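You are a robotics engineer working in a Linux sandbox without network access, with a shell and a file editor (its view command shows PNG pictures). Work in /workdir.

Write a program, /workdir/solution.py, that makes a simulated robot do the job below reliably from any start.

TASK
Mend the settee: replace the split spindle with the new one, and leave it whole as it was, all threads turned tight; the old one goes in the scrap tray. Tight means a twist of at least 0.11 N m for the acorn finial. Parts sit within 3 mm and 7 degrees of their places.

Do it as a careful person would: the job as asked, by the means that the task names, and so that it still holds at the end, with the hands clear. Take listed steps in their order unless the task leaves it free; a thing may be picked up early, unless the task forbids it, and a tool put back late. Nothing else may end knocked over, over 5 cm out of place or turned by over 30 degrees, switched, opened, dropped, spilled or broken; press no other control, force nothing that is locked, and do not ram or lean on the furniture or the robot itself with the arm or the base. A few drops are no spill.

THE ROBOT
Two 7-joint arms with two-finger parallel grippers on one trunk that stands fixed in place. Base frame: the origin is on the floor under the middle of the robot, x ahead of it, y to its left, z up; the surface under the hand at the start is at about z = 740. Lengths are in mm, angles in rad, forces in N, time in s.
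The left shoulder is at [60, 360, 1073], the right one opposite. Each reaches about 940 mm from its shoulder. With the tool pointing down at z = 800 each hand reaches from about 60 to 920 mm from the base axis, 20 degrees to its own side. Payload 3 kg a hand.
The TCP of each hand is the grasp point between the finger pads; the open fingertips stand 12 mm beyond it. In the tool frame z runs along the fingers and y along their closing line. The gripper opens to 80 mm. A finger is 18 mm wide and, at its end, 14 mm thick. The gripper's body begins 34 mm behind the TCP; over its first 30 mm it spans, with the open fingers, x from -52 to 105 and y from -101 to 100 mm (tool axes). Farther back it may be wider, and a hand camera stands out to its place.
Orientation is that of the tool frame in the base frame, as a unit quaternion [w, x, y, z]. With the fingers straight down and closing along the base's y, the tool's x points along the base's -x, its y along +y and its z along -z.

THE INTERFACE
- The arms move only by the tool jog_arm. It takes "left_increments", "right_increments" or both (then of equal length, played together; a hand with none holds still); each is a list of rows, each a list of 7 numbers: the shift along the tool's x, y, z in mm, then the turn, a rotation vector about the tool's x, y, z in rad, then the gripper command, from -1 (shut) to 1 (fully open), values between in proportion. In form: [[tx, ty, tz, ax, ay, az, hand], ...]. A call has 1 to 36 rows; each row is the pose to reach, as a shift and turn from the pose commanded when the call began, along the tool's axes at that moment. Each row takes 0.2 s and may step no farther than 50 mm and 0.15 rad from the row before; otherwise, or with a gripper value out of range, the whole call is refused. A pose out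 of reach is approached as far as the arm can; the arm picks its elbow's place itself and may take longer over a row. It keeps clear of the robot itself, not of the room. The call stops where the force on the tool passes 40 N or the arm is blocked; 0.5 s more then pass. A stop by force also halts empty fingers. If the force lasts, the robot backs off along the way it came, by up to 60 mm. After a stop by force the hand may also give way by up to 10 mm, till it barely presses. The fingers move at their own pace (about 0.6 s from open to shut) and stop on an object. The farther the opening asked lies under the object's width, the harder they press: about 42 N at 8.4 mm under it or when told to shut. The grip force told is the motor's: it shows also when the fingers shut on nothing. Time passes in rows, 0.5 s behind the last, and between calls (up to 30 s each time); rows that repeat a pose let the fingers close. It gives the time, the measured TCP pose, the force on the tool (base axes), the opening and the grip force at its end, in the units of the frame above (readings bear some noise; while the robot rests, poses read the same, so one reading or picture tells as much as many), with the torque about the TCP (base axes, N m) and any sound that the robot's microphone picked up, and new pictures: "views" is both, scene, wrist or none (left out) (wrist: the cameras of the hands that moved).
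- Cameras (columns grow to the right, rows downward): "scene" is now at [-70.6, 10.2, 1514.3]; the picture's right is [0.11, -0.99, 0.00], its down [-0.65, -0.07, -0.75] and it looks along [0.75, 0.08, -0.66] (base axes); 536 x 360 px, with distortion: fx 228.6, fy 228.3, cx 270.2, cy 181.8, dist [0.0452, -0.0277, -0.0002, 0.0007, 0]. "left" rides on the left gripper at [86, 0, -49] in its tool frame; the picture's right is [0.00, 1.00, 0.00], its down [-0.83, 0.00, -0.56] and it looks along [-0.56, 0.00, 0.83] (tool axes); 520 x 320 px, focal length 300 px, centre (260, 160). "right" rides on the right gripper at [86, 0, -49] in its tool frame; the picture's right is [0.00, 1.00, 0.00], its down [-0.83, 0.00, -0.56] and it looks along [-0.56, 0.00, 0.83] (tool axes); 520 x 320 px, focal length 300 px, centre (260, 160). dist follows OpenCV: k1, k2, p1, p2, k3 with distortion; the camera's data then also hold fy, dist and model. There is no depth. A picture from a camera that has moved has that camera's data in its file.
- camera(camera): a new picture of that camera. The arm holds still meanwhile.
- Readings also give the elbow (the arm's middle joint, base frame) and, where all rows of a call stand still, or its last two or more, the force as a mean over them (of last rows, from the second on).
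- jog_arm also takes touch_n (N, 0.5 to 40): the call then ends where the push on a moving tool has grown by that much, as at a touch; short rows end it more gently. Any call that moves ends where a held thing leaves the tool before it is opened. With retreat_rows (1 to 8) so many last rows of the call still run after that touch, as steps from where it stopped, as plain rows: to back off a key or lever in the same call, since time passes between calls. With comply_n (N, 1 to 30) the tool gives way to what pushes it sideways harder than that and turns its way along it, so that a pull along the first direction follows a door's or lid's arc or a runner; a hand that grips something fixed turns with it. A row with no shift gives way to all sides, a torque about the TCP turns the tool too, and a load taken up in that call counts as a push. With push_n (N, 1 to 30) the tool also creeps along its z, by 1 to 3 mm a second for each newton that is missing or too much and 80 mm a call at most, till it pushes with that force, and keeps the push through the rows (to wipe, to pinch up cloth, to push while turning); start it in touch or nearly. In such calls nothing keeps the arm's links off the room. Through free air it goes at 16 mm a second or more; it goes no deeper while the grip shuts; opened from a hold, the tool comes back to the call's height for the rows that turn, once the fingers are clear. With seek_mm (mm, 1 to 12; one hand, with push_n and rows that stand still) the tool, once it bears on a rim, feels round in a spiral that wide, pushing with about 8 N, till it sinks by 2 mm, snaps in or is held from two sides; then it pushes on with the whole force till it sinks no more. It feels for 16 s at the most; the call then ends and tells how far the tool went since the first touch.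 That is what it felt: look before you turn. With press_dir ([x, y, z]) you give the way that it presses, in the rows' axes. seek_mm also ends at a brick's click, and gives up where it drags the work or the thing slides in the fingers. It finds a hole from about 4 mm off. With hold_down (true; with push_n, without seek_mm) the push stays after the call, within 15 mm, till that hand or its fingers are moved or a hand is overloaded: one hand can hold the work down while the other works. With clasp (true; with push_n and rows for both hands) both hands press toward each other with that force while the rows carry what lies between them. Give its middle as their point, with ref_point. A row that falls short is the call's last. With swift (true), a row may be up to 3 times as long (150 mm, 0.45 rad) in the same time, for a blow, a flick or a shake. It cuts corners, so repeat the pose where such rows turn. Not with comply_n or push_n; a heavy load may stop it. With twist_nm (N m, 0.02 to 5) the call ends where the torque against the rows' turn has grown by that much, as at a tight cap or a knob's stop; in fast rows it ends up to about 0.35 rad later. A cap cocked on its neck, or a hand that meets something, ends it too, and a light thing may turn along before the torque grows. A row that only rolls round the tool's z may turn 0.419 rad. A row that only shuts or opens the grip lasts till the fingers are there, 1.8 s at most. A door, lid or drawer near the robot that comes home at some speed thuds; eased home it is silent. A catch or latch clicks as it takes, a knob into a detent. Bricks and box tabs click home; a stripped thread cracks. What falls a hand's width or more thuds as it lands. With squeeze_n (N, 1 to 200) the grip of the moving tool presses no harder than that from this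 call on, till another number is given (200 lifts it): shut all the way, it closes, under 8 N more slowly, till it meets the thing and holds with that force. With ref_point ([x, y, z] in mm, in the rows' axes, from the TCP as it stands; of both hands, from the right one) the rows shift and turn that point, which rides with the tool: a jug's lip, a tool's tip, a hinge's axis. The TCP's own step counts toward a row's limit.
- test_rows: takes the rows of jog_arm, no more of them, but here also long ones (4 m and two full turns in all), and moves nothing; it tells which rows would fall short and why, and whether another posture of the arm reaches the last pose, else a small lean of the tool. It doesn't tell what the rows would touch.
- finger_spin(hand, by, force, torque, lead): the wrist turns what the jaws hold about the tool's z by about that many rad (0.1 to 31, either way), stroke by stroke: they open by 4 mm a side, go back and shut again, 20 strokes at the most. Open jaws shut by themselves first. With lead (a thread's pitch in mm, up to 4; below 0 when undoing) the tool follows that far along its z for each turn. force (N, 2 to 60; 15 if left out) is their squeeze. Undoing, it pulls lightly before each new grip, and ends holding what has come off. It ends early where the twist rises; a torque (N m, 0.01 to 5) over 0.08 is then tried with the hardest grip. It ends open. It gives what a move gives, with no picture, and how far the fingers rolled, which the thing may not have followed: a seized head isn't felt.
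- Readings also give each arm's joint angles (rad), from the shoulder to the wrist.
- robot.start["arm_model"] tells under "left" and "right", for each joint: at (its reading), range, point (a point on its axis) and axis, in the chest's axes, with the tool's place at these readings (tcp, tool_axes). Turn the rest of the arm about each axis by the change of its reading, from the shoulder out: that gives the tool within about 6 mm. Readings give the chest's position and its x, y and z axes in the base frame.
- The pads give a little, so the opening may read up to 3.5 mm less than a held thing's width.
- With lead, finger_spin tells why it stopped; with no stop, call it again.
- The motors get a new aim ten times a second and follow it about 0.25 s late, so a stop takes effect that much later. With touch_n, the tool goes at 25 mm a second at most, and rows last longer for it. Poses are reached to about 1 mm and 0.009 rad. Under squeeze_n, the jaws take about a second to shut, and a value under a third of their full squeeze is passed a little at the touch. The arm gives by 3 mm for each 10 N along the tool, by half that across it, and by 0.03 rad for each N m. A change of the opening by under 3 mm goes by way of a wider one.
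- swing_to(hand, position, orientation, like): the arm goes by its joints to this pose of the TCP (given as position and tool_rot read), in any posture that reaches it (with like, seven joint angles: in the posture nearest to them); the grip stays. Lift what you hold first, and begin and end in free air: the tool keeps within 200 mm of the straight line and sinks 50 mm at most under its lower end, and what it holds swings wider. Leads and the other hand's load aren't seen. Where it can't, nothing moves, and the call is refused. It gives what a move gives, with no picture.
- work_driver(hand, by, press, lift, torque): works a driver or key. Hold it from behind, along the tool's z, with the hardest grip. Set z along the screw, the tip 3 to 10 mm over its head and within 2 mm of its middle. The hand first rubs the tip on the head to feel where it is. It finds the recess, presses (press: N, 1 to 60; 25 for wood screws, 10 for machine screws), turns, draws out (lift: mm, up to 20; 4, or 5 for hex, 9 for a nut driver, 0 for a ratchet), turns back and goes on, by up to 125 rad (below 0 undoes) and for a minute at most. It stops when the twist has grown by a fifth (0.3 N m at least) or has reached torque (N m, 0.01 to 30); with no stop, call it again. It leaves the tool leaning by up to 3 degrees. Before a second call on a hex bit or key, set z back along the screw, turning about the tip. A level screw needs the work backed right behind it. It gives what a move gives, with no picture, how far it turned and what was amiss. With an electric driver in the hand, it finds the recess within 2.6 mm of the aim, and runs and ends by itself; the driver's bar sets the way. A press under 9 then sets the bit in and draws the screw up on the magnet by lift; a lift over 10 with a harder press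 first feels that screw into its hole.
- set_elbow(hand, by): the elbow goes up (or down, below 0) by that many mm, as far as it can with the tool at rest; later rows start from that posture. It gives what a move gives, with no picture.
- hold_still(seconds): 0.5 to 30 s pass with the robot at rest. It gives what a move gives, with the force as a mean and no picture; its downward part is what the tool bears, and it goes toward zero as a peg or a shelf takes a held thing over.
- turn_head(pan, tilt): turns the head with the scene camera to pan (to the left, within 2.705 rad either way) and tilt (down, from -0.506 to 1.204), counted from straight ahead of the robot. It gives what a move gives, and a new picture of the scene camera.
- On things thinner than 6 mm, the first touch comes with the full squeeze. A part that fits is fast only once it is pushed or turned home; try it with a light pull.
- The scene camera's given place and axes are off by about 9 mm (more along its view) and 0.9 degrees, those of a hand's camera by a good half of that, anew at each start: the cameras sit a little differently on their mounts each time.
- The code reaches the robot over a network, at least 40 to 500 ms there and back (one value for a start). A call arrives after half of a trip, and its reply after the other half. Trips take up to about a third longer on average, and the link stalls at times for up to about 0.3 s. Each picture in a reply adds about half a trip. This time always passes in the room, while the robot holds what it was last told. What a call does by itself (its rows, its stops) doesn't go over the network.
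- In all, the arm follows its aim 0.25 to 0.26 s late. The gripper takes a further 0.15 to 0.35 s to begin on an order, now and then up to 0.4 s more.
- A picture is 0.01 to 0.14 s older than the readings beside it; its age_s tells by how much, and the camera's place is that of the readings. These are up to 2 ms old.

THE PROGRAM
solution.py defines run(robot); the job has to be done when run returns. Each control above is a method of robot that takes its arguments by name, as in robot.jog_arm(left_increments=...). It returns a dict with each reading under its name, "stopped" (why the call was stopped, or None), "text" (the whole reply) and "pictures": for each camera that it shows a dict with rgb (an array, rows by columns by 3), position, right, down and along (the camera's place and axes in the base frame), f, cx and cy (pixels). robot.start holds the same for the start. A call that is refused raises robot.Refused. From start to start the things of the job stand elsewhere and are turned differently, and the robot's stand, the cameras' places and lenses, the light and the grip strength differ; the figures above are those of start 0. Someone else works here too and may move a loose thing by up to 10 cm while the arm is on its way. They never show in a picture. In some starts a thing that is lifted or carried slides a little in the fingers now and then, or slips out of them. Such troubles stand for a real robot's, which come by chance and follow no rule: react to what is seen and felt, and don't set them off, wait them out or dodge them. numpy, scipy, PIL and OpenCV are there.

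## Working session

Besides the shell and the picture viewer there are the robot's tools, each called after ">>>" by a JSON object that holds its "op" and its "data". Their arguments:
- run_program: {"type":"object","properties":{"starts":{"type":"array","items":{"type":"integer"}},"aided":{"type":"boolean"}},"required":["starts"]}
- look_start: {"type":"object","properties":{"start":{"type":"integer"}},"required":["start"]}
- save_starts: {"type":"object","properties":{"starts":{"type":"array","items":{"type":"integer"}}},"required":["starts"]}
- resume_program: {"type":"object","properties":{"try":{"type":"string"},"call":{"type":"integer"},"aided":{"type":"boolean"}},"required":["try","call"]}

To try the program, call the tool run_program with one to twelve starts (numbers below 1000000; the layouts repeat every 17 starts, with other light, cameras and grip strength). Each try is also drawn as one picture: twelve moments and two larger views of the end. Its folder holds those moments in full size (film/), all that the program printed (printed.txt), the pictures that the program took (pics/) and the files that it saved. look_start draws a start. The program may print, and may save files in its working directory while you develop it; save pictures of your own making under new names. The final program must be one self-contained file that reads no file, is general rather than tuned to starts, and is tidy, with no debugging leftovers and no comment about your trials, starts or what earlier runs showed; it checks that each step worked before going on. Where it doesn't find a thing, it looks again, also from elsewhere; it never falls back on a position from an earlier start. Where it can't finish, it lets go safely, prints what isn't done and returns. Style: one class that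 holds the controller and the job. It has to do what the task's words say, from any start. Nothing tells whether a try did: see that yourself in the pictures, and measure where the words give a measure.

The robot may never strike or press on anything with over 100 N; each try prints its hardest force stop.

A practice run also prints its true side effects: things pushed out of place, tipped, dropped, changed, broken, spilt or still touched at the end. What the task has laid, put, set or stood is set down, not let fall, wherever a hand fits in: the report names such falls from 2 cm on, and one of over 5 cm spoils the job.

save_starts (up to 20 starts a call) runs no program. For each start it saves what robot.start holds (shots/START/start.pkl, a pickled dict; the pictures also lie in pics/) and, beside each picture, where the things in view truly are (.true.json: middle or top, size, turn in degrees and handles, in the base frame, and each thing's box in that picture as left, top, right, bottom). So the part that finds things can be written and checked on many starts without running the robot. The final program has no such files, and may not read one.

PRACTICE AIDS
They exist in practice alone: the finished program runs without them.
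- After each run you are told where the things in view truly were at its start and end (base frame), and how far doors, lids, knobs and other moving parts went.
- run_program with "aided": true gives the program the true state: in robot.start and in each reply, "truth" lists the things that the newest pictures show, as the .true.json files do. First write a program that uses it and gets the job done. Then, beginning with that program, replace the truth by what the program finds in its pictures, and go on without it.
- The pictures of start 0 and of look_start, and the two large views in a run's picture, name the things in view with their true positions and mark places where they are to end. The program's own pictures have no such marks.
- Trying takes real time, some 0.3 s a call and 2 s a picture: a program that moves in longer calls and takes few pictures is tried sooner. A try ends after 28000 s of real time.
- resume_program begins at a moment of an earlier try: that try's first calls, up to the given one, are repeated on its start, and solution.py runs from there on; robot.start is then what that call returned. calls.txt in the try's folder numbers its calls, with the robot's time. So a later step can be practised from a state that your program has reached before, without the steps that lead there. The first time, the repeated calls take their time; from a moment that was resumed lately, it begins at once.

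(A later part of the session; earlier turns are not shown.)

>>> {"op": "run_program", "data": {"starts": [1020,1021,1022,1023,1024,1025,1026,1027,1028,1029,1030,1031], "aided": true}}

```text
start 1020: the program ran to its end; ended at 1350 s after 715 calls; force stops 0; side effects: none; picture: runs/037_start1020/film.png
truly, at the start (base frame, mm): settee seat middle [683.0, 81.0, 851.0], turned -59.0 degrees; long back rod middle [685.0, 156.0, 878.0], turned -59.0 degrees; long back rod middle [706.0, 120.0, 878.0], turned -59.0 degrees; long back rod middle [728.0, 84.0, 878.0], turned -59.0 degrees; long back rod middle [749.0, 48.0, 878.0], turned -59.0 degrees; spindle middle [595.0, 151.0, 847.0], turned -59.0 degrees; spindle middle [642.0, 327.0, 774.0], turned 174.0 degrees; arm rest middle [629.0, 172.0, 876.0], turned -59.0 degrees; post bobbin middle [663.0, 192.0, 907.0], turned -59.0 degrees; arm rest middle [736.0, -9.0, 876.0], turned -59.0 degrees; post bobbin middle [771.0, 12.0, 907.0], turned -59.0 degrees; crest rail middle [717.0, 102.0, 943.0], turned -59.0 degrees; acorn finial middle [663.0, 192.0, 972.0], turned -59.0 degrees; acorn finial middle [771.0, 12.0, 972.0], turned -59.0 degrees; split spindle middle [702.0, -29.0, 847.0], turned -59.0 degrees; doll scrap tray top [690.0, -150.0, 744.0], turned -90.0 degrees
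truly, at the end (base frame, mm): settee seat middle [666.0, 71.0, 851.0], turned -65.0 degrees; long back rod middle [675.0, 144.0, 878.0], turned -65.0 degrees; long back rod middle [693.0, 107.0, 878.0], turned -65.0 degrees; long back rod middle [711.0, 69.0, 878.0], turned -65.0 degrees; spindle middle [585.0, 149.0, 847.0], turned -65.0 degrees; arm rest middle [621.0, 165.0, 876.0], turned -65.0 degrees; post bobbin middle [657.0, 182.0, 907.0], turned -66.0 degrees; crest rail middle [702.0, 87.0, 943.0], turned -65.0 degrees; acorn finial middle [657.0, 183.0, 974.0], turned 160.0 degrees; acorn finial middle [481.0, 18.0, 757.0], turned -34.0 degrees; split spindle middle [693.0, -176.0, 754.0], turned -141.0 degrees; doll scrap tray top [691.0, -171.0, 744.0], turned -95.0 degrees; scrap tray middle [691.0, -171.0, 752.0], turned -95.0 degrees; spares block middle [699.0, 329.0, 751.0], turned -55.0 degrees
Trying to R0: x
Trying to R1: x
Trying to R0: x
Trying to R1: x
Trying to R2: x
Trying to R2: the right finial slipped out of the fingers
Trying to R3: x
Trying to R4: x
calls 715 pics 177 time 1350.1

start 1021: the program ran to its end; ended at 1132 s after 615 calls; force stops 0; side effects: doll scrap tray was pushed out of place; picture: runs/037_start1021/film.png
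truly, at the start (base frame, mm): settee seat middle [646.0, 84.0, 851.0], turned -58.0 degrees; long back rod middle [646.0, 158.0, 878.0], turned -58.0 degrees; long back rod middle [668.0, 123.0, 878.0], turned -58.0 degrees; long back rod middle [691.0, 87.0, 878.0], turned -58.0 degrees; long back rod middle [713.0, 52.0, 878.0], turned -58.0 degrees; spindle middle [556.0, 151.0, 847.0], turned -58.0 degrees; spindle middle [453.0, 132.0, 774.0], turned -48.0 degrees; arm rest middle [590.0, 172.0, 876.0], turned -58.0 degrees; post bobbin middle [623.0, 194.0, 907.0], turned -58.0 degrees; arm rest middle [702.0, -5.0, 876.0], turned -58.0 degrees; post bobbin middle [736.0, 16.0, 907.0], turned -58.0 degrees; crest rail middle [680.0, 105.0, 943.0], turned -58.0 degrees; acorn finial middle [624.0, 194.0, 972.0], turned -58.0 degrees; acorn finial middle [736.0, 16.0, 972.0], turned -58.0 degrees; split spindle middle [668.0, -26.0, 847.0], turned -58.0 degrees; doll scrap tray top [590.0, -150.0, 744.0], turned -90.0 degrees
truly, at the end (base frame, mm): settee seat middle [644.0, 99.0, 851.0], turned -56.0 degrees; long back rod middle [642.0, 173.0, 878.0], turned -56.0 degrees; long back rod middle [666.0, 139.0, 878.0], turned -56.0 degrees; long back rod middle [690.0, 104.0, 878.0], turned -56.0 degrees; long back rod middle [713.0, 70.0, 878.0], turned -57.0 degrees; spindle middle [552.0, 163.0, 847.0], turned -71.0 degrees; spindle middle [670.0, -10.0, 847.0], turned 85.0 degrees; arm rest middle [586.0, 186.0, 876.0], turned -56.0 degrees; post bobbin middle [618.0, 208.0, 907.0], turned -48.0 degrees; arm rest middle [703.0, 13.0, 876.0], turned -56.0 degrees; post bobbin middle [736.0, 35.0, 907.0], turned -48.0 degrees; crest rail middle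 [678.0, 121.0, 943.0], turned -56.0 degrees; acorn finial middle [618.0, 208.0, 974.0], turned 168.0 degrees; acorn finial middle [981.0, -124.0, 754.0], turned -118.0 degrees; split spindle middle [440.0, 78.0, 754.0], turned -15.0 degrees; doll scrap tray top [448.0, 87.0, 744.0], turned 102.0 degrees
Trying to R0: x
Trying to R1: x
Trying to R0: the right finial is not where it was
Trying to R0: x
Trying to R1: x
Trying to R1: no hand can get at the right finial
Trying to R1: no hand can get at the right finial
Trying to R1: no hand can get at the right finial
Trying to R1: no hand can get at the right finial
Trying to R1: no hand can get at the right finial
ROUND FAILED right finial 1
calls 615 pics 179 time 1131.8

start 1022: the program ran to its end; ended at 1860 s after 744 calls; force stops 0; side effects: none; picture: runs/037_start1022/film.png
truly, at the start (base frame, mm): settee seat middle [661.0, 116.0, 851.0], turned -132.0 degrees; long back rod middle [733.0, 137.0, 878.0], turned -132.0 degrees; long back rod middle [705.0, 105.0, 878.0], turned -132.0 degrees; long back rod middle [677.0, 74.0, 878.0], turned -132.0 degrees; long back rod middle [649.0, 42.0, 878.0], turned -132.0 degrees; spindle middle [701.0, 221.0, 847.0], turned -132.0 degrees; spindle middle [497.0, 59.0, 774.0], turned -150.0 degrees; arm rest middle [731.0, 194.0, 876.0], turned -132.0 degrees; post bobbin middle [761.0, 168.0, 907.0], turned -132.0 degrees; arm rest middle [591.0, 38.0, 876.0], turned -132.0 degrees; post bobbin middle [621.0, 11.0, 907.0], turned -132.0 degrees; crest rail middle [691.0, 90.0, 943.0], turned -132.0 degrees; acorn finial middle [761.0, 168.0, 972.0], turned -132.0 degrees; acorn finial middle [621.0, 11.0, 972.0], turned -132.0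 degrees; split spindle middle [561.0, 64.0, 847.0], turned -132.0 degrees; doll scrap tray top [590.0, -150.0, 744.0], turned -90.0 degrees
truly, at the end (base frame, mm): settee seat middle [660.0, 115.0, 851.0], turned -131.0 degrees; long back rod middle [732.0, 136.0, 878.0], turned -132.0 degrees; long back rod middle [704.0, 105.0, 878.0], turned -131.0 degrees; long back rod middle [676.0, 73.0, 878.0], turned -131.0 degrees; long back rod middle [649.0, 41.0, 878.0], turned -131.0 degrees; spindle middle [699.0, 221.0, 847.0], turned -131.0 degrees; spindle middle [591.0, 46.0, 834.0], turned -85.0 degrees; arm rest middle [729.0, 194.0, 876.0], turned -131.0 degrees; arm rest middle [582.0, 2.0, 876.0], turned -79.0 degrees; post bobbin middle [621.0, 10.0, 907.0], turned -100.0 degrees; crest rail middle [690.0, 89.0, 943.0], turned -131.0 degrees; acorn finial middle [442.0, 209.0, 757.0], turned 170.0 degrees; split spindle middle [582.0, -154.0, 754.0], turned 112.0 degrees; doll scrap tray top [590.0, -150.0, 744.0], turned -90.0 degrees; spares block middle [580.0, 305.0, 751.0], turned -90.0 degrees
Trying to R0: x
Trying to R1: x
Trying to R1: the new spindle is nowhere to be seen
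Trying to R1: no hand can get at the new spindle
Trying to R1: no hand can get at the new spindle
Trying to R1: no hand can get at the new spindle
Trying to R1: no hand can get at the new spindle
ROUND FAILED new spindle 1
calls 744 pics 283 time 1859.4

start 1023: the program ran to its end; ended at 1308 s after 740 calls; force stops 0; side effects: none; picture: runs/037_start1023/film.png
truly, at the start (base frame, mm): settee seat middle [412.0, 24.0, 851.0], turned -96.0 degrees; long back rod middle [458.0, 83.0, 878.0], turned -96.0 degrees; long back rod middle [454.0, 41.0, 878.0], turned -96.0 degrees; long back rod middle [450.0, -1.0, 878.0], turned -96.0 degrees; long back rod middle [445.0, -43.0, 878.0], turned -96.0 degrees; spindle middle [383.0, 133.0, 847.0], turned -96.0 degrees; spindle middle [675.0, -21.0, 774.0], turned -170.0 degrees; arm rest middle [423.0, 129.0, 876.0], turned -96.0 degrees; post bobbin middle [462.0, 125.0, 907.0], turned -96.0 degrees; arm rest middle [401.0, -80.0, 876.0], turned -96.0 degrees; post bobbin middle [441.0, -84.0, 907.0], turned -96.0 degrees; crest rail middle [452.0, 20.0, 943.0], turned -96.0 degrees; acorn finial middle [462.0, 125.0, 972.0], turned -96.0 degrees; acorn finial middle [441.0, -84.0, 972.0], turned -96.0 degrees; split spindle middle [361.0, -76.0, 847.0], turned -96.0 degrees; doll scrap tray top [667.0, -115.0, 744.0], turned 16.0 degrees
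truly, at the end (base frame, mm): settee seat middle [416.0, 21.0, 851.0], turned -96.0 degrees; long back rod middle [462.0, 80.0, 878.0], turned -96.0 degrees; long back rod middle [458.0, 38.0, 878.0], turned -96.0 degrees; long back rod middle [454.0, -4.0, 878.0], turned -96.0 degrees; long back rod middle [449.0, -45.0, 878.0], turned -96.0 degrees; spindle middle [387.0, 130.0, 847.0], turned -96.0 degrees; spindle middle [365.0, -79.0, 847.0], turned 132.0 degrees; arm rest middle [426.0, 125.0, 876.0], turned -96.0 degrees; post bobbin middle [466.0, 122.0, 907.0], turned -97.0 degrees; arm rest middle [405.0, -83.0, 876.0], turned -96.0 degrees; post bobbin middle [444.0, -87.0, 907.0], turned -91.0 degrees; crest rail middle [455.0, 17.0, 943.0], turned -96.0 degrees; acorn finial middle [466.0, 122.0, 974.0], turned 128.0 degrees; acorn finial middle [556.0, -306.0, 757.0], turned -34.0 degrees; split spindle middle [673.0, -124.0, 754.0], turned -162.0 degrees; doll scrap tray top [667.0, -114.0, 744.0], turned 16.0 degrees
Trying to R0: x
Trying to R1: x
Trying to R0: x
Trying to R1: x
Trying to R2: x
Trying to R3: x
Trying to R3: the right finial is not where it was
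Trying to R4: x
calls 740 pics 177 time 1307.7

start 1024: the program ran to its end; ended at 3498 s after 1416 calls; force stops 0; side effects: doll stump on the floor; picture: runs/037_start1024/film.png
truly, at the start (base frame, mm): settee seat middle [477.0, 6.0, 851.0], turned -90.0 degrees; long back rod middle [517.0, 68.0, 878.0], turned -90.0 degrees; long back rod middle [517.0, 26.0, 878.0], turned -90.0 degrees; long back rod middle [516.0, -16.0, 878.0], turned -90.0 degrees; long back rod middle [516.0, -58.0, 878.0], turned -90.0 degrees; spindle middle [437.0, 111.0, 847.0], turned -90.0 degrees; spindle middle [687.0, 78.0, 774.0], turned 32.0 degrees; arm rest middle [477.0, 111.0, 876.0], turned -90.0 degrees; post bobbin middle [517.0, 110.0, 907.0], turned -90.0 degrees; arm rest middle [476.0, -99.0, 876.0], turned -90.0 degrees; post bobbin middle [516.0, -100.0, 907.0], turned -90.0 degrees; crest rail middle [516.0, 5.0, 943.0], turned -90.0 degrees; acorn finial middle [517.0, 110.0, 972.0], turned -90.0 degrees; acorn finial middle [516.0, -100.0, 972.0], turned -90.0 degrees; split spindle middle [436.0, -99.0, 847.0], turned -90.0 degrees; doll scrap tray top [693.0, -96.0, 744.0], turned -31.0 degrees
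truly, at the end (base frame, mm): settee seat middle [477.0, 4.0, 851.0], turned -90.0 degrees; long back rod middle [517.0, 67.0, 878.0], turned -90.0 degrees; long back rod middle [517.0, 25.0, 878.0], turned -90.0 degrees; long back rod middle [517.0, -17.0, 878.0], turned -90.0 degrees; long back rod middle [517.0, -59.0, 878.0], turned -90.0 degrees; spindle middle [437.0, 109.0, 847.0], turned -90.0 degrees; arm rest middle [477.0, 109.0, 876.0], turned -90.0 degrees; post bobbin middle [517.0, 109.0, 907.0], turned -90.0 degrees; arm rest middle [493.0, -132.0, 876.0], turned -38.0 degrees; post bobbin middle [517.0, -101.0, 907.0], turned -58.0 degrees; crest rail middle [517.0, 4.0, 943.0], turned -90.0 degrees; acorn finial middle [517.0, 109.0, 974.0], turned 133.0 degrees; acorn finial middle [552.0, -219.0, 757.0], turned 7.0 degrees; split spindle middle [688.0, -103.0, 754.0], turned 158.0 degrees; doll scrap tray top [693.0, -95.0, 744.0], turned -31.0 degrees; scrap tray middle [693.0, -95.0, 752.0], turned -31.0 degrees
Trying to R0: x
Trying to R1: x
Trying to R1: the new spindle is nowhere to be seen
Trying to R1: the new spindle is nowhere to be seen
Trying to R1: the new spindle is nowhere to be seen
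Trying to R1: the new spindle is nowhere to be seen
Trying to R1: the new spindle is nowhere to be seen
ROUND FAILED new spindle 1
calls 1416 pics 586 time 3497.0

start 1025: the program ran to its end; ended at 483 s after 240 calls; force stops 0; side effects: doll stump is still touched; picture: runs/037_start1025/film.png
truly, at the start (base frame, mm): settee seat middle [586.0, 14.0, 851.0], turned -80.0 degrees; long back rod middle [614.0, 83.0, 878.0], turned -80.0 degrees; long back rod middle [621.0, 42.0, 878.0], turned -80.0 degrees; long back rod middle [629.0, 0.0, 878.0], turned -80.0 degrees; long back rod middle [636.0, -41.0, 878.0], turned -80.0 degrees; spindle middle [528.0, 110.0, 847.0], turned -80.0 degrees; spindle middle [626.0, 168.0, 774.0], turned 12.0 degrees; arm rest middle [567.0, 117.0, 876.0], turned -80.0 degrees; post bobbin middle [606.0, 124.0, 907.0], turned -80.0 degrees; arm rest middle [605.0, -89.0, 876.0], turned -80.0 degrees; post bobbin middle [644.0, -82.0, 907.0], turned -80.0 degrees; crest rail middle [625.0, 21.0, 943.0], turned -80.0 degrees; acorn finial middle [606.0, 124.0, 972.0], turned -80.0 degrees; acorn finial middle [644.0, -82.0, 972.0], turned -80.0 degrees; split spindle middle [565.0, -97.0, 847.0], turned -80.0 degrees; doll scrap tray top [640.0, -200.0, 744.0], turned -90.0 degrees
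truly, at the end (base frame, mm): settee seat middle [584.0, 16.0, 851.0], turned -81.0 degrees; long back rod middle [613.0, 84.0, 878.0], turned -80.0 degrees; long back rod middle [620.0, 43.0, 878.0], turned -80.0 degrees; long back rod middle [627.0, 2.0, 878.0], turned -81.0 degrees; long back rod middle [634.0, -39.0, 878.0], turned -81.0 degrees; spindle middle [527.0, 113.0, 847.0], turned -80.0 degrees; spindle middle [441.0, -82.0, 1127.0], turned 105.0 degrees; arm rest middle [566.0, 119.0, 876.0], turned -80.0 degrees; post bobbin middle [606.0, 126.0, 907.0], turned -81.0 degrees; arm rest middle [621.0, -116.0, 873.0], turned -29.0 degrees; post bobbin middle [640.0, -81.0, 909.0], turned -52.0 degrees; crest rail middle [623.0, 23.0, 949.0], turned -81.0 degrees; acorn finial middle [606.0, 126.0, 974.0], turned 142.0 degrees; acorn finial middle [574.0, -377.0, 757.0], turned 145.0 degrees; split spindle middle [643.0, -212.0, 754.0], turned -177.0 degrees; doll scrap tray top [640.0, -200.0, 744.0], turned -90.0 degrees
Trying to R0: it found no way there; nothing moved
Trying to R0: no hand can get there
Trying to R0: no hand can get there
Trying to R0: no hand can get there
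Trying to R0: no hand can get there
Trying to R0: no hand can get there
ROUND FAILED new spindle 0
calls 240 pics 58 time 482.9

start 1026: the program ran to its end; ended at 3550 s after 1476 calls; force stops 0; side effects: doll stump on the floor; picture: runs/037_start1026/film.png
truly, at the start (base frame, mm): settee seat middle [665.0, -85.0, 851.0], turned -115.0 degrees; long back rod middle [728.0, -45.0, 878.0], turned -115.0 degrees; long back rod middle [710.0, -83.0, 878.0], turned -115.0 degrees; long back rod middle [693.0, -121.0, 878.0], turned -115.0 degrees; long back rod middle [675.0, -159.0, 878.0], turned -115.0 degrees; spindle middle [673.0, 27.0, 847.0], turned -115.0 degrees; spindle middle [520.0, -95.0, 774.0], turned -162.0 degrees; arm rest middle [710.0, 10.0, 876.0], turned -115.0 degrees; post bobbin middle [746.0, -7.0, 907.0], turned -115.0 degrees; arm rest middle [621.0, -180.0, 876.0], turned -115.0 degrees; post bobbin middle [657.0, -197.0, 907.0], turned -115.0 degrees; crest rail middle [701.0, -102.0, 943.0], turned -115.0 degrees; acorn finial middle [746.0, -7.0, 972.0], turned -115.0 degrees; acorn finial middle [657.0, -197.0, 972.0], turned -115.0 degrees; split spindle middle [585.0, -163.0, 847.0], turned -115.0 degrees; doll scrap tray top [682.0, -310.0, 744.0], turned 162.0 degrees
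truly, at the end (base frame, mm): settee seat middle [664.0, -80.0, 851.0], turned -109.0 degrees; long back rod middle [722.0, -34.0, 878.0], turned -109.0 degrees; long back rod middle [709.0, -73.0, 878.0], turned -109.0 degrees; long back rod middle [695.0, -113.0, 878.0], turned -109.0 degrees; long back rod middle [681.0, -152.0, 878.0], turned -109.0 degrees; spindle middle [661.0, 32.0, 847.0], turned -109.0 degrees; arm rest middle [698.0, 19.0, 876.0], turned -109.0 degrees; post bobbin middle [736.0, 6.0, 907.0], turned -110.0 degrees; arm rest middle [634.0, -214.0, 873.0], turned -57.0 degrees; post bobbin middle [668.0, -192.0, 909.0], turned -80.0 degrees; crest rail middle [702.0, -93.0, 948.0], turned -109.0 degrees; acorn finial middle [736.0, 6.0, 974.0], turned 115.0 degrees; acorn finial middle [490.0, 103.0, 757.0], turned -146.0 degrees; split spindle middle [684.0, -320.0, 754.0], turned 176.0 degrees; doll scrap tray top [682.0, -310.0, 744.0], turned 162.0 degrees; spares block middle [630.0, 105.0, 751.0], turned -90.0 degrees
Trying to R0: x
Trying to R0: the new spindle is nowhere to be seen
Trying to R0: the new spindle is nowhere to be seen
Trying to R0: the new spindle is nowhere to be seen
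Trying to R0: the new spindle is nowhere to be seen
Trying to R0: the new spindle is nowhere to be seen
ROUND FAILED new spindle 0
calls 1476 pics 625 time 3549.1

start 1027: the program ran to its end; ended at 2002 s after 997 calls; force stops 0; side effects: none; picture: runs/037_start1027/film.png
truly, at the start (base frame, mm): settee seat middle [629.0, 5.0, 851.0], turned -109.0 degrees; long back rod middle [687.0, 51.0, 878.0], turned -109.0 degrees; long back rod middle [673.0, 12.0, 878.0], turned -109.0 degrees; long back rod middle [660.0, -28.0, 878.0], turned -109.0 degrees; long back rod middle [646.0, -68.0, 878.0], turned -109.0 degrees; spindle middle [625.0, 117.0, 847.0], turned -109.0 degrees; spindle middle [654.0, 279.0, 774.0], turned -23.0 degrees; arm rest middle [663.0, 104.0, 876.0], turned -109.0 degrees; post bobbin middle [701.0, 91.0, 907.0], turned -109.0 degrees; arm rest middle [594.0, -94.0, 876.0], turned -109.0 degrees; post bobbin middle [632.0, -107.0, 907.0], turned -109.0 degrees; crest rail middle [666.0, -8.0, 943.0], turned -109.0 degrees; acorn finial middle [701.0, 91.0, 972.0], turned -109.0 degrees; acorn finial middle [632.0, -108.0, 972.0], turned -109.0 degrees; split spindle middle [557.0, -81.0, 847.0], turned -109.0 degrees; doll scrap tray top [674.0, -208.0, 744.0], turned 4.0 degrees
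truly, at the end (base frame, mm): settee seat middle [631.0, 5.0, 851.0], turned -110.0 degrees; long back rod middle [690.0, 50.0, 878.0], turned -110.0 degrees; long back rod middle [676.0, 11.0, 878.0], turned -110.0 degrees; long back rod middle [661.0, -29.0, 878.0], turned -110.0 degrees; long back rod middle [647.0, -68.0, 878.0], turned -110.0 degrees; spindle middle [629.0, 117.0, 847.0], turned -109.0 degrees; spindle middle [617.0, -58.0, 834.0], turned -67.0 degrees; arm rest middle [666.0, 103.0, 876.0], turned -110.0 degrees; post bobbin middle [704.0, 90.0, 907.0], turned -110.0 degrees; arm rest middle [599.0, -127.0, 875.0], turned -60.0 degrees; post bobbin middle [633.0, -108.0, 907.0], turned -85.0 degrees; crest rail middle [668.0, -9.0, 943.0], turned -110.0 degrees; acorn finial middle [704.0, 90.0, 974.0], turned 112.0 degrees; acorn finial middle [456.0, 98.0, 757.0], turned -141.0 degrees; split spindle middle [676.0, -219.0, 754.0], turned -180.0 degrees; doll scrap tray top [674.0, -207.0, 744.0], turned 4.0 degrees
Trying to R0: x
Trying to R1: x
Trying to R1: no hand can get at the new spindle
Trying to R1: no hand can get at the new spindle
Trying to R1: no hand can get at the new spindle
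Trying to R1: no hand can get at the new spindle
Trying to R1: no hand can get at the new spindle
ROUND FAILED new spindle 1
calls 997 pics 380 time 2001.7

start 1028: the program ran to its end; ended at 844 s after 438 calls; force stops 0; side effects: doll scrap tray was pushed out of place; picture: runs/037_start1028/film.png
truly, at the start (base frame, mm): settee seat middle [658.0, -44.0, 851.0], turned -93.0 degrees; long back rod middle [701.0, 17.0, 878.0], turned -93.0 degrees; long back rod middle [699.0, -25.0, 878.0], turned -93.0 degrees; long back rod middle [697.0, -67.0, 878.0], turned -93.0 degrees; long back rod middle [695.0, -109.0, 878.0], turned -93.0 degrees; spindle middle [624.0, 63.0, 847.0], turned -93.0 degrees; spindle middle [505.0, 232.0, 774.0], turned 131.0 degrees; arm rest middle [664.0, 61.0, 876.0], turned -93.0 degrees; post bobbin middle [704.0, 59.0, 907.0], turned -93.0 degrees; arm rest middle [652.0, -149.0, 876.0], turned -93.0 degrees; post bobbin middle [692.0, -151.0, 907.0], turned -93.0 degrees; crest rail middle [698.0, -46.0, 943.0], turned -93.0 degrees; acorn finial middle [704.0, 59.0, 972.0], turned -93.0 degrees; acorn finial middle [692.0, -151.0, 972.0], turned -93.0 degrees; split spindle middle [612.0, -147.0, 847.0], turned -93.0 degrees; doll scrap tray top [590.0, -250.0, 744.0], turned -90.0 degrees
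truly, at the end (base frame, mm): settee seat middle [668.0, -44.0, 851.0], turned -93.0 degrees; long back rod middle [711.0, 16.0, 878.0], turned -93.0 degrees; long back rod middle [709.0, -25.0, 878.0], turned -93.0 degrees; long back rod middle [707.0, -67.0, 878.0], turned -93.0 degrees; long back rod middle [704.0, -109.0, 878.0], turned -93.0 degrees; spindle middle [634.0, 63.0, 847.0], turned -93.0 degrees; spindle middle [441.0, -79.0, 749.0], turned -136.0 degrees; arm rest middle [674.0, 61.0, 876.0], turned -93.0 degrees; post bobbin middle [714.0, 59.0, 907.0], turned -93.0 degrees; arm rest middle [675.0, -180.0, 876.0], turned -44.0 degrees; post bobbin middle [702.0, -151.0, 907.0], turned -66.0 degrees; crest rail middle [708.0, -46.0, 943.0], turned -93.0 degrees; acorn finial middle [714.0, 59.0, 974.0], turned 131.0 degrees; acorn finial middle [594.0, -404.0, 757.0], turned -87.0 degrees; split spindle middle [494.0, -26.0, 753.0], turned -45.0 degrees; doll scrap tray top [496.0, -28.0, 744.0], turned 44.0 degrees
Trying to R0: x
Trying to R1: x
Trying to R1: the hand met something on its way to the new spindle
Trying to R1: the hand met something on its way to the new spindle
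Trying to R1: the hand met something on its way to the new spindle
Trying to R1: no hand can get at the new spindle
Trying to R1: no hand can get at the new spindle
ROUND FAILED new spindle 1
calls 438 pics 117 time 843.9

start 1029: the program ran to its end; ended at 862 s after 429 calls; force stops 0; side effects: none; picture: runs/037_start1029/film.png
truly, at the start (base frame, mm): settee seat middle [609.0, -57.0, 851.0], turned -81.0 degrees; long back rod middle [639.0, 11.0, 878.0], turned -81.0 degrees; long back rod middle [645.0, -31.0, 878.0], turned -81.0 degrees; long back rod middle [651.0, -72.0, 878.0], turned -81.0 degrees; long back rod middle [658.0, -114.0, 878.0], turned -81.0 degrees; spindle middle [553.0, 40.0, 847.0], turned -81.0 degrees; spindle middle [749.0, 88.0, 774.0], turned -46.0 degrees; arm rest middle [593.0, 46.0, 876.0], turned -81.0 degrees; post bobbin middle [632.0, 53.0, 907.0], turned -81.0 degrees; arm rest middle [625.0, -161.0, 876.0], turned -81.0 degrees; post bobbin middle [664.0, -155.0, 907.0], turned -81.0 degrees; crest rail middle [648.0, -51.0, 943.0], turned -81.0 degrees; acorn finial middle [632.0, 53.0, 972.0], turned -81.0 degrees; acorn finial middle [664.0, -155.0, 972.0], turned -81.0 degrees; split spindle middle [585.0, -167.0, 847.0], turned -81.0 degrees; doll scrap tray top [640.0, -300.0, 744.0], turned -90.0 degrees
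truly, at the end (base frame, mm): settee seat middle [608.0, -58.0, 851.0], turned -81.0 degrees; long back rod middle [638.0, 10.0, 878.0], turned -81.0 degrees; long back rod middle [644.0, -31.0, 878.0], turned -81.0 degrees; long back rod middle [651.0, -73.0, 878.0], turned -81.0 degrees; long back rod middle [658.0, -114.0, 878.0], turned -81.0 degrees; spindle middle [552.0, 39.0, 847.0], turned -81.0 degrees; spindle middle [825.0, 85.0, 750.0], turned 95.0 degrees; arm rest middle [592.0, 45.0, 876.0], turned -81.0 degrees; post bobbin middle [631.0, 51.0, 907.0], turned -81.0 degrees; arm rest middle [646.0, -191.0, 876.0], turned -29.0 degrees; post bobbin middle [665.0, -156.0, 907.0], turned -45.0 degrees; crest rail middle [648.0, -52.0, 943.0], turned -81.0 degrees; acorn finial middle [631.0, 52.0, 974.0], turned 146.0 degrees; acorn finial middle [567.0, -446.0, 757.0], turned -73.0 degrees; split spindle middle [649.0, -304.0, 754.0], turned -112.0 degrees; doll scrap tray top [640.0, -300.0, 744.0], turned -90.0 degrees
Trying to R0: x
Trying to R1: x
Trying to R1: no hand can get at the new spindle
Trying to R1: no hand can get at the new spindle
Trying to R1: no hand can get at the new spindle
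Trying to R1: no hand can get at the new spindle
Trying to R1: no hand can get at the new spindle
ROUND FAILED new spindle 1
calls 429 pics 136 time 861.5

start 1030: the program ran to its end; ended at 342 s after 164 calls; force stops 1, the hardest at 41 N; side effects: doll finial is still touched; doll finial does not stay where it was left; picture: runs/037_start1030/film.png
truly, at the start (base frame, mm): settee seat middle [705.0, -91.0, 851.0], turned -111.0 degrees; long back rod middle [764.0, -46.0, 878.0], turned -111.0 degrees; long back rod middle [749.0, -86.0, 878.0], turned -111.0 degrees; long back rod middle [734.0, -125.0, 878.0], turned -111.0 degrees; long back rod middle [719.0, -164.0, 878.0], turned -111.0 degrees; spindle middle [705.0, 21.0, 847.0], turned -111.0 degrees; spindle middle [508.0, 105.0, 774.0], turned -165.0 degrees; arm rest middle [742.0, 7.0, 876.0], turned -111.0 degrees; post bobbin middle [779.0, -7.0, 907.0], turned -111.0 degrees; arm rest middle [667.0, -189.0, 876.0], turned -111.0 degrees; post bobbin middle [704.0, -203.0, 907.0], turned -111.0 degrees; crest rail middle [742.0, -105.0, 943.0], turned -111.0 degrees; acorn finial middle [779.0, -7.0, 972.0], turned -111.0 degrees; acorn finial middle [705.0, -203.0, 972.0], turned -111.0 degrees; split spindle middle [630.0, -175.0, 847.0], turned -111.0 degrees; doll scrap tray top [485.0, -122.0, 744.0], turned -171.0 degrees
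truly, at the end (base frame, mm): settee seat middle [535.0, -150.0, 976.0], turned 4.0 degrees; long back rod middle [461.0, -122.0, 967.0], turned 3.0 degrees; long back rod middle [495.0, -120.0, 992.0], turned 2.0 degrees; long back rod middle [529.0, -118.0, 1016.0], turned 3.0 degrees; long back rod middle [563.0, -115.0, 1040.0], turned 1.0 degrees; spindle middle [456.0, -194.0, 903.0], turned 0.0 degrees; spindle middle [508.0, 105.0, 774.0], turned -165.0 degrees; arm rest middle [433.0, -162.0, 933.0], turned -1.0 degrees; post bobbin middle [411.0, -131.0, 966.0], turned -1.0 degrees; arm rest middle [603.0, -151.0, 1055.0], turned -2.0 degrees; post bobbin middle [581.0, -120.0, 1088.0], turned -2.0 degrees; crest rail middle [476.0, -135.0, 1056.0], turned 4.0 degrees; acorn finial middle [374.0, -148.0, 1019.0], turned -123.0 degrees; acorn finial middle [542.0, -139.0, 1146.0], turned -56.0 degrees; split spindle middle [627.0, -183.0, 1025.0], turned -2.0 degrees; doll scrap tray top [485.0, -122.0, 744.0], turned -171.0 degrees
Trying to take the near finial off: stopped (right hand): the force on the tool passed its limit at 41 N (the readings are from after the stop); the commanded pose is now the measured one
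Trying to take the near finial off: the settee is not to be found
Trying to take the near finial off: the settee is not to be found
Trying to take the near finial off: the settee is not to be found
Trying to take the near finial off: the settee is not to be found
Trying to take the near finial off: the settee is not to be found
calls 164 pics 44 time 341.7

start 1031: the program ran to its end; ended at 1260 s after 558 calls; force stops 0; side effects: none; picture: runs/037_start1031/film.png
truly, at the start (base frame, mm): settee seat middle [617.0, -30.0, 851.0], turned -111.0 degrees; long back rod middle [677.0, 14.0, 878.0], turned -111.0 degrees; long back rod middle [662.0, -25.0, 878.0], turned -111.0 degrees; long back rod middle [646.0, -64.0, 878.0], turned -111.0 degrees; long back rod middle [631.0, -103.0, 878.0], turned -111.0 degrees; spindle middle [618.0, 83.0, 847.0], turned -111.0 degrees; spindle middle [612.0, 146.0, 774.0], turned -168.0 degrees; arm rest middle [655.0, 68.0, 876.0], turned -111.0 degrees; post bobbin middle [692.0, 54.0, 907.0], turned -111.0 degrees; arm rest middle [578.0, -127.0, 876.0], turned -111.0 degrees; post bobbin middle [616.0, -142.0, 907.0], turned -111.0 degrees; crest rail middle [654.0, -44.0, 943.0], turned -111.0 degrees; acorn finial middle [692.0, 54.0, 972.0], turned -111.0 degrees; acorn finial middle [616.0, -142.0, 972.0], turned -111.0 degrees; split spindle middle [541.0, -113.0, 847.0], turned -111.0 degrees; doll scrap tray top [590.0, -250.0, 744.0], turned -90.0 degrees
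truly, at the end (base frame, mm): settee seat middle [665.0, 82.0, 851.0], turned -111.0 degrees; long back rod middle [725.0, 127.0, 878.0], turned -111.0 degrees; long back rod middle [710.0, 87.0, 878.0], turned -111.0 degrees; long back rod middle [695.0, 48.0, 878.0], turned -111.0 degrees; long back rod middle [680.0, 9.0, 878.0], turned -111.0 degrees; spindle middle [665.0, 195.0, 847.0], turned -110.0 degrees; spindle middle [589.0, -1.0, 847.0], turned 116.0 degrees; arm rest middle [702.0, 180.0, 876.0], turned -111.0 degrees; post bobbin middle [740.0, 166.0, 907.0], turned -112.0 degrees; arm rest middle [627.0, -16.0, 876.0], turned -111.0 degrees; post bobbin middle [664.0, -30.0, 907.0], turned -114.0 degrees; crest rail middle [702.0, 68.0, 943.0], turned -111.0 degrees; acorn finial middle [740.0, 166.0, 974.0], turned 113.0 degrees; acorn finial middle [582.0, -75.0, 755.0], turned -103.0 degrees; scrap tray middle [590.0, -250.0, 752.0], turned -90.0 degrees; spares block middle [580.0, 205.0, 751.0], turned -90.0 degrees
Trying to R0: x
Trying to R1: x
Trying to R0: x
Trying to R0: the right finial is not where it was
Trying to R0: the right finial is not where it was
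Trying to R0: the right finial is not where it was
Trying to R0: the right finial is not where it was
Trying to R0: the right finial is not where it was
ROUND FAILED right finial 0
calls 558 pics 159 time 1258.9
```

```bash
cd /workdir; cp -r src old/src_037; ls runs | tail -15; wc -l src/*.py; cat lg.sh; cat b.sh
```

```text
034_start92
035_start81
036_start84
037_start1020
037_start1021
037_start1022
037_start1023
037_start1024
037_start1025
037_start1026
037_start1027
037_start1028
037_start1029
037_start1030
037_start1031
   21 src/a_head.py
  101 src/b_geom.py
  111 src/c_model.py
  256 src/d_vision.py
  105 src/e_arm.py
  370 src/f_control.py
  192 src/g_find.py
  423 src/h_handle.py
  291 src/i_steps.py
 1870 total
#!/bin/bash
# lg.sh run_dir from to [width]
awk -v a=$2 -v b=$3 '{n=substr($1,2)+0; if (n>=a && n<=b) print}' runs/$1/log.txt | sed -e 's/jog_arm //; s/ \[\]$//; s/force on the tool changed by as much as was asked/TOUCH/; s/  */ /g; s/\[ /[/g; s/ \]/]/g; s/, / /g; s/ r\[0\. 0\. 0\.\]//g' | cut -c1-${4:-200}
#!/bin/bash
# b.sh runner [python assignments]
cd /workdir; r=$1; shift
{ cat src/*.py dev/dbg.py dev/$r.py; echo "RESUME=None;FIRST=0;LAST=99;TRIES=0"; for a in "$@"; do echo "$a"; done; } > solution.py
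python3 -c "import solution" && date
```

```bash
cd /workdir; cat src/a_head.py src/b_geom.py src/c_model.py
```

```text
"""Mend the settee: swap its split arm spindle for the new one.

One finial is eased and the other taken off.  That frees the arm rest to be lifted off the
split spindle and swung aside on its post, with the bobbin and the crest rail left in place.
The spindles are swapped, and the same steps are then taken backwards.  While one hand turns
a finial, the other one clasps the second finial so that the settee cannot turn along.

Parts are located by fitting a 3-D model of them to the colour edges in the hand cameras'
pictures; the same fit calibrates those cameras.  Lengths are in mm and angles in rad.
"""
from collections import Counter, namedtuple
from functools import lru_cache, partial
from itertools import chain, compress, product

import cv2
import numpy as np
from numpy.linalg import inv, norm
from scipy import ndimage
from scipy.sparse.csgraph import dijkstra
from scipy.spatial.transform import Rotation

# ---------------------------------------------------------------------------- geometry

UP = np.array([0.0, 0.0, 1.0])
COMPASS = np.arange(16) * np.pi / 8


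def unit(v):
    v = np.asarray(v, float)
    return v / norm(v, axis=-1, keepdims=True)


def wrap(angle):
    return (angle + np.pi) % (2 * np.pi) - np.pi


def heading_of(v):
    return np.arctan2(v[1], v[0])


def turn(x=0.0, y=0.0, z=0.0):
    """The rotation matrix of a rotation vector."""
    return cv2.Rodrigues(np.array([x, y, z], float))[0]


def frame(position=(0, 0, 0), R=np.eye(3)):
    T = np.eye(4)
    T[:3, :3], T[:3, 3] = R, position
    return T


def nudge(six):
    """The pose change given by a shift and a rotation vector."""
    return frame(six[:3], turn(*six[3:]))


def change(start, end):
    """The shift and rotation vector that lead from one pose to another, in the first's axes."""
    T = inv(start) @ end
    return np.concatenate([T[:3, 3], Rotation.from_matrix(T[:3, :3]).as_rotvec()])


def apply(T, points):
    return np.asarray(points, float) @ T[:3, :3].T + T[:3, 3]


def raised(T, height):
    return frame(T[:3, 3] + height * UP, T[:3, :3])


def backed(T, distance):
    """A tool pose drawn back along its fingers."""
    return T @ frame(-distance * UP)


def tool_at(position, heading, lean=0.0):
    """A tool pose with the fingers down, leant so that they point towards the heading."""
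    return frame(position, turn(z=heading) @ turn(y=np.pi - lean))


def upright_over(grasp, place, heading):
    """The tool pose that holds a thing upright at a place, with the hand on a heading."""
    return frame(place, turn(z=heading + np.pi / 2 - heading_of(grasp[:3, 1]))) @ grasp


def descents(poses):
    """For each tool pose, the run of poses that leads straight down to it."""
    return [[raised(pose, height) for height in (60, 25, 0)] for pose in poses]


def lattice(*axes):
    return np.array(np.meshgrid(*axes, indexing="ij"), float).reshape(len(axes), -1).T


def places_around(centre, span, step):
    """Points on a level square grid."""
    offsets = np.arange(-span, span + 0.1, step)
    return centre + lattice(offsets, offsets, [0])


def cheapest_way(costs, passable):
    """The cheapest chain of passable legs from node 0 to node 1, as its nodes; None if none."""
    costs = costs.copy()
    while True:
        totals, previous = dijkstra(costs, indices=0, return_predecessors=True)
        if totals[1] == np.inf:
            return None
        way = [1]
        while way[0] != 0:
            way.insert(0, int(previous[way[0]]))
        shut = [leg for leg in zip(way, way[1:]) if not passable(*sorted(leg))]
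        if not shut:
            return way
        for a, b in shut:
            costs[a, b] = costs[b, a] = np.inf


def ring(radius, height=0.0, count=12):
    a = np.arange(count) * 2 * np.pi / count
    return np.column_stack([radius * np.cos(a), radius * np.sin(a), np.full(count, height)])


# ---------------------------------------------------------------------------- the parts

Shape = namedtuple("Shape", "rings low high rounding holds")
Piece = namedtuple("Piece", "name shape paint pose")
BLUE, PLAIN, WARM, HIDDEN = 1, 0, -1, 9     # the first three: the sign of blue minus red


def lathe(*profile):
    """A turned shape, from (height, radius) pairs."""
    z, r = np.array(profile, float).T
    rings = np.array([ring(radius, height, 24) for height, radius in profile])
    return Shape(rings, rings.min((0, 1)), rings.max((0, 1)), r.max(),
                 lambda P: np.hypot(P[..., 0], P[..., 1]) <= np.interp(P[..., 2], z, r))


def plank(x, y, z, cut=0.0):
    """A box over three ranges, with its upright corners cut off by so much."""
    (x0, x1), (y0, y1) = sorted(x), sorted(y)
    corners = [(x0, y0), (x1, y0), (x1, y1), (x0, y1)]
    if cut:
        corners = [(x0 + cut, y0), (x1 - cut, y0), (x1, y0 + cut), (x1, y1 - cut),
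                   (x1 - cut, y1), (x0 + cut, y1), (x0, y1 - cut), (x0, y0 + cut)]
    rings = np.array([[(*corner, height) for corner in corners] for height in z], float)
    return Shape(rings, rings.min((0, 1)), rings.max((0, 1)), cut,
                 lambda P: np.minimum(P[..., 0] - x0, x1 - P[..., 0])
                 + np.minimum(P[..., 1] - y0, y1 - P[..., 1]) >= cut)


def parts(shape, paint, places=((0, 0, 0),), R=np.eye(3)):
    return [(shape, paint, frame(place, R)) for place in places]


def spindle(paint):
    body = lathe((-23, 7.5), (-19.2, 7.5), (-15.8, 6), (-6, 9.5), (6, 9.5), (15.8, 6),
                 (19.2, 7.5), (23, 7.5))
    return (parts(body, paint) + parts(lathe((-34, 2.6), (-32.5, 4), (-23, 4)), WARM)
            + parts(lathe((23, 4), (32.5, 4), (34, 2.6)), WARM))


# The settee's origin lies under the middle of its seat; x runs to its right, y to its back.
SIDES = {"left": -1, "right": 1}
SEAT_HALF, SEAT_TOP, TENON, PITCH = np.array([122, 56]), 84, 11, 1.25
LEG = lathe((0, 6), (40, 10.7), (51, 7.4), (57.5, 9.7), (68, 9.7))
STUB = lathe((0, 8.3), (3.6, 8.3), (7, 6.4), (14, 10.6), (21.5, 11), (39, 6.4), (42.5, 8.4),
             (46, 8.4))
ROD = lathe((0, 5.9), (4, 5.9), (8, 4.8), (39, 7.9), (69, 7.9), (100, 4.8), (104, 5.9), (108, 5.9))
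BOBBIN = lathe((0, 9), (3.7, 9), (7.5, 6.9), (18.4, 9.9), (31.6, 9.9), (42.5, 6.9), (46.3, 9),
               (50, 9))
FINIAL = lathe((-20, 10.5), (-16, 10.5), (-12.4, 8.6), (-7.5, 14), (4.3, 14), (15, 3))
FINIAL_TILTS = (0, np.pi / 2, 2.36)     # it can rest on its foot, its belly or its cone
PARTS = {
    "settee": parts(plank((-122, 122), (-56, 56), (68, SEAT_TOP)), BLUE)
    + parts(LEG, BLUE, lattice([-100, 100], [-42, 42], [0]))
    + parts(lathe((-42, 3.9), (42, 3.9)), BLUE, lattice([-100, 100], [0], [36]), turn(x=np.pi / 2))
    + parts(lathe((-100, 3.9), (100, 3.9)), BLUE, [(0, 0, 36)], turn(y=np.pi / 2))
    + parts(ROD, BLUE, lattice([-63, -21, 21, 63], [40], [SEAT_TOP]))
    + parts(STUB, BLUE, lattice([-105, 105], [40], [SEAT_TOP]))
    + parts(lathe((130, 4), (222, 4)), PLAIN, lattice([-105, 105], [40], [0])),
    "crest rail": parts(plank((-127, 127), (-11, 11), (-11, 11)), BLUE),
    "split spindle": spindle(PLAIN),
    "new spindle": spindle(BLUE),
    "scrap tray": parts(plank((-65, 65), (-2, 2), (0, 26)), HIDDEN, lattice([0], [-48, 48], [0]))
    + parts(plank((-2, 2), (-50, 50), (0, 26)), HIDDEN, lattice([-63, 63], [0], [0])),
}
SEATS = {"crest rail": frame((0, 40, 203))}     # where each part sits on the whole settee
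for word, sign in SIDES.items():
    for kind, made_of, y, z in (
            ("spindle", spindle(BLUE), -40, 107),
            ("arm rest", parts(plank((-13, 13), (-96, 16), (-6, 6), 7), BLUE), 40, 136),
            ("bobbin", parts(BOBBIN, WARM), 40, 142),
            ("finial", parts(FINIAL, WARM), 40, 234)):
        PARTS[f"{word} {kind}"] = made_of
        SEATS[f"{word} {kind}"] = frame((105 * sign, y, z))

# Marks are groups of (cue, weight, points): what a thing's pictures should show, and where.
SETTEE_MARKS = (
    ("blue", 1.0, np.vstack([lattice([-100, -35, 35, 100], [-40, 25], [80]),
                             lattice([-110, -55, 0, 55, 110], [40], [203]),
                             lattice([-63, -21, 21, 63], [40], [140]),
                             lattice([-105, 105], [-35, 10], [136])])),
    ("yellow", 0.8, lattice([-105, 105], [40], [167, 230])),
    ("blue", -0.5, np.vstack([lattice([-150, 150], [-40, 40], [76]),
                              lattice([-70, 70], [-85, 85], [76])])))
TRAY_RIM = np.vstack([lattice(np.linspace(-50, 50, 6), [-45, 45], [18]),
                      lattice([-60, 60], np.linspace(-35, 35, 5), [18])])
TRAY_MARKS = (("dark", 1.0, TRAY_RIM), ("dark", -0.5, TRAY_RIM[::2] * (1.4, 1.5, 0)),
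              ("dark", -0.4, lattice([-25, 25], [-10, 10], [4])))
SHEET, SHEET_LEAN = plank((0, 150), (-240, 240), (-100, 310)), frame(R=turn(y=0.52))
SHEET_FOOT = lattice([0], np.linspace(-195, 195, 14), [0])
SHEET_FACE = lattice([0], [-200, -100, 0, 100, 200], [60, 140, 220])
SHEET_MARKS = (("paper", 0.7, apply(SHEET_LEAN, SHEET_FOOT + 8 * UP)),
               ("paper", 0.3, apply(SHEET_LEAN, SHEET_FACE)),
               ("paper", -0.8, SHEET_FOOT - (9, 0, 0)),
               ("paper", -0.2, lattice([5], [-230, 230], [0])))
SPOT = np.vstack([ring(12, count=4), ring(35), ring(60, count=16), ring(100)])
SPOT_MARKS = (("bare", 1.0, SPOT),)
CLUTTER_MARKS = (("busy", 1.0, ring(5, 7, 6)),)
CLUTTER_POST = lathe((0, 6), (20, 6))       # what is assumed to stand where those marks are seen
SPINDLE_CORE = np.vstack([lattice([0], [0], [-20, -11, 11, 20]), ring(6, count=4)])
SPINDLE_HALO = np.vstack([ring(17, -15, 6), ring(17, 15, 6), lattice([0], [0], [-42, 42])])
SPINDLE_TIPS = lattice([0], [0], [-31, -27, 27, 31])
NEW_MARKS = (("blue", 1.0, SPINDLE_CORE), ("blue", -0.7, SPINDLE_HALO), ("wood", 0.3, SPINDLE_TIPS))
SPLIT_MARKS = (("wood", 1.0, SPINDLE_TIPS), ("wood", -0.7, SPINDLE_HALO),
               ("wood", -0.7, SPINDLE_CORE), ("blue", -0.5, SPINDLE_CORE),
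               ("dark", 0.3, SPINDLE_CORE))
FINIAL_MARKS = (("yellow", 1.0, np.vstack([ring(8, -18, 4), ring(11, -2, 6), [(0, 0, 11)]])),
                ("yellow", -0.7, np.vstack([ring(20, -2, 8), ring(13, 14, 4), ring(6, -26, 3)])))
MARKS = {"new spindle": NEW_MARKS, "split spindle": SPLIT_MARKS,
         "left finial": FINIAL_MARKS, "right finial": FINIAL_MARKS}
```

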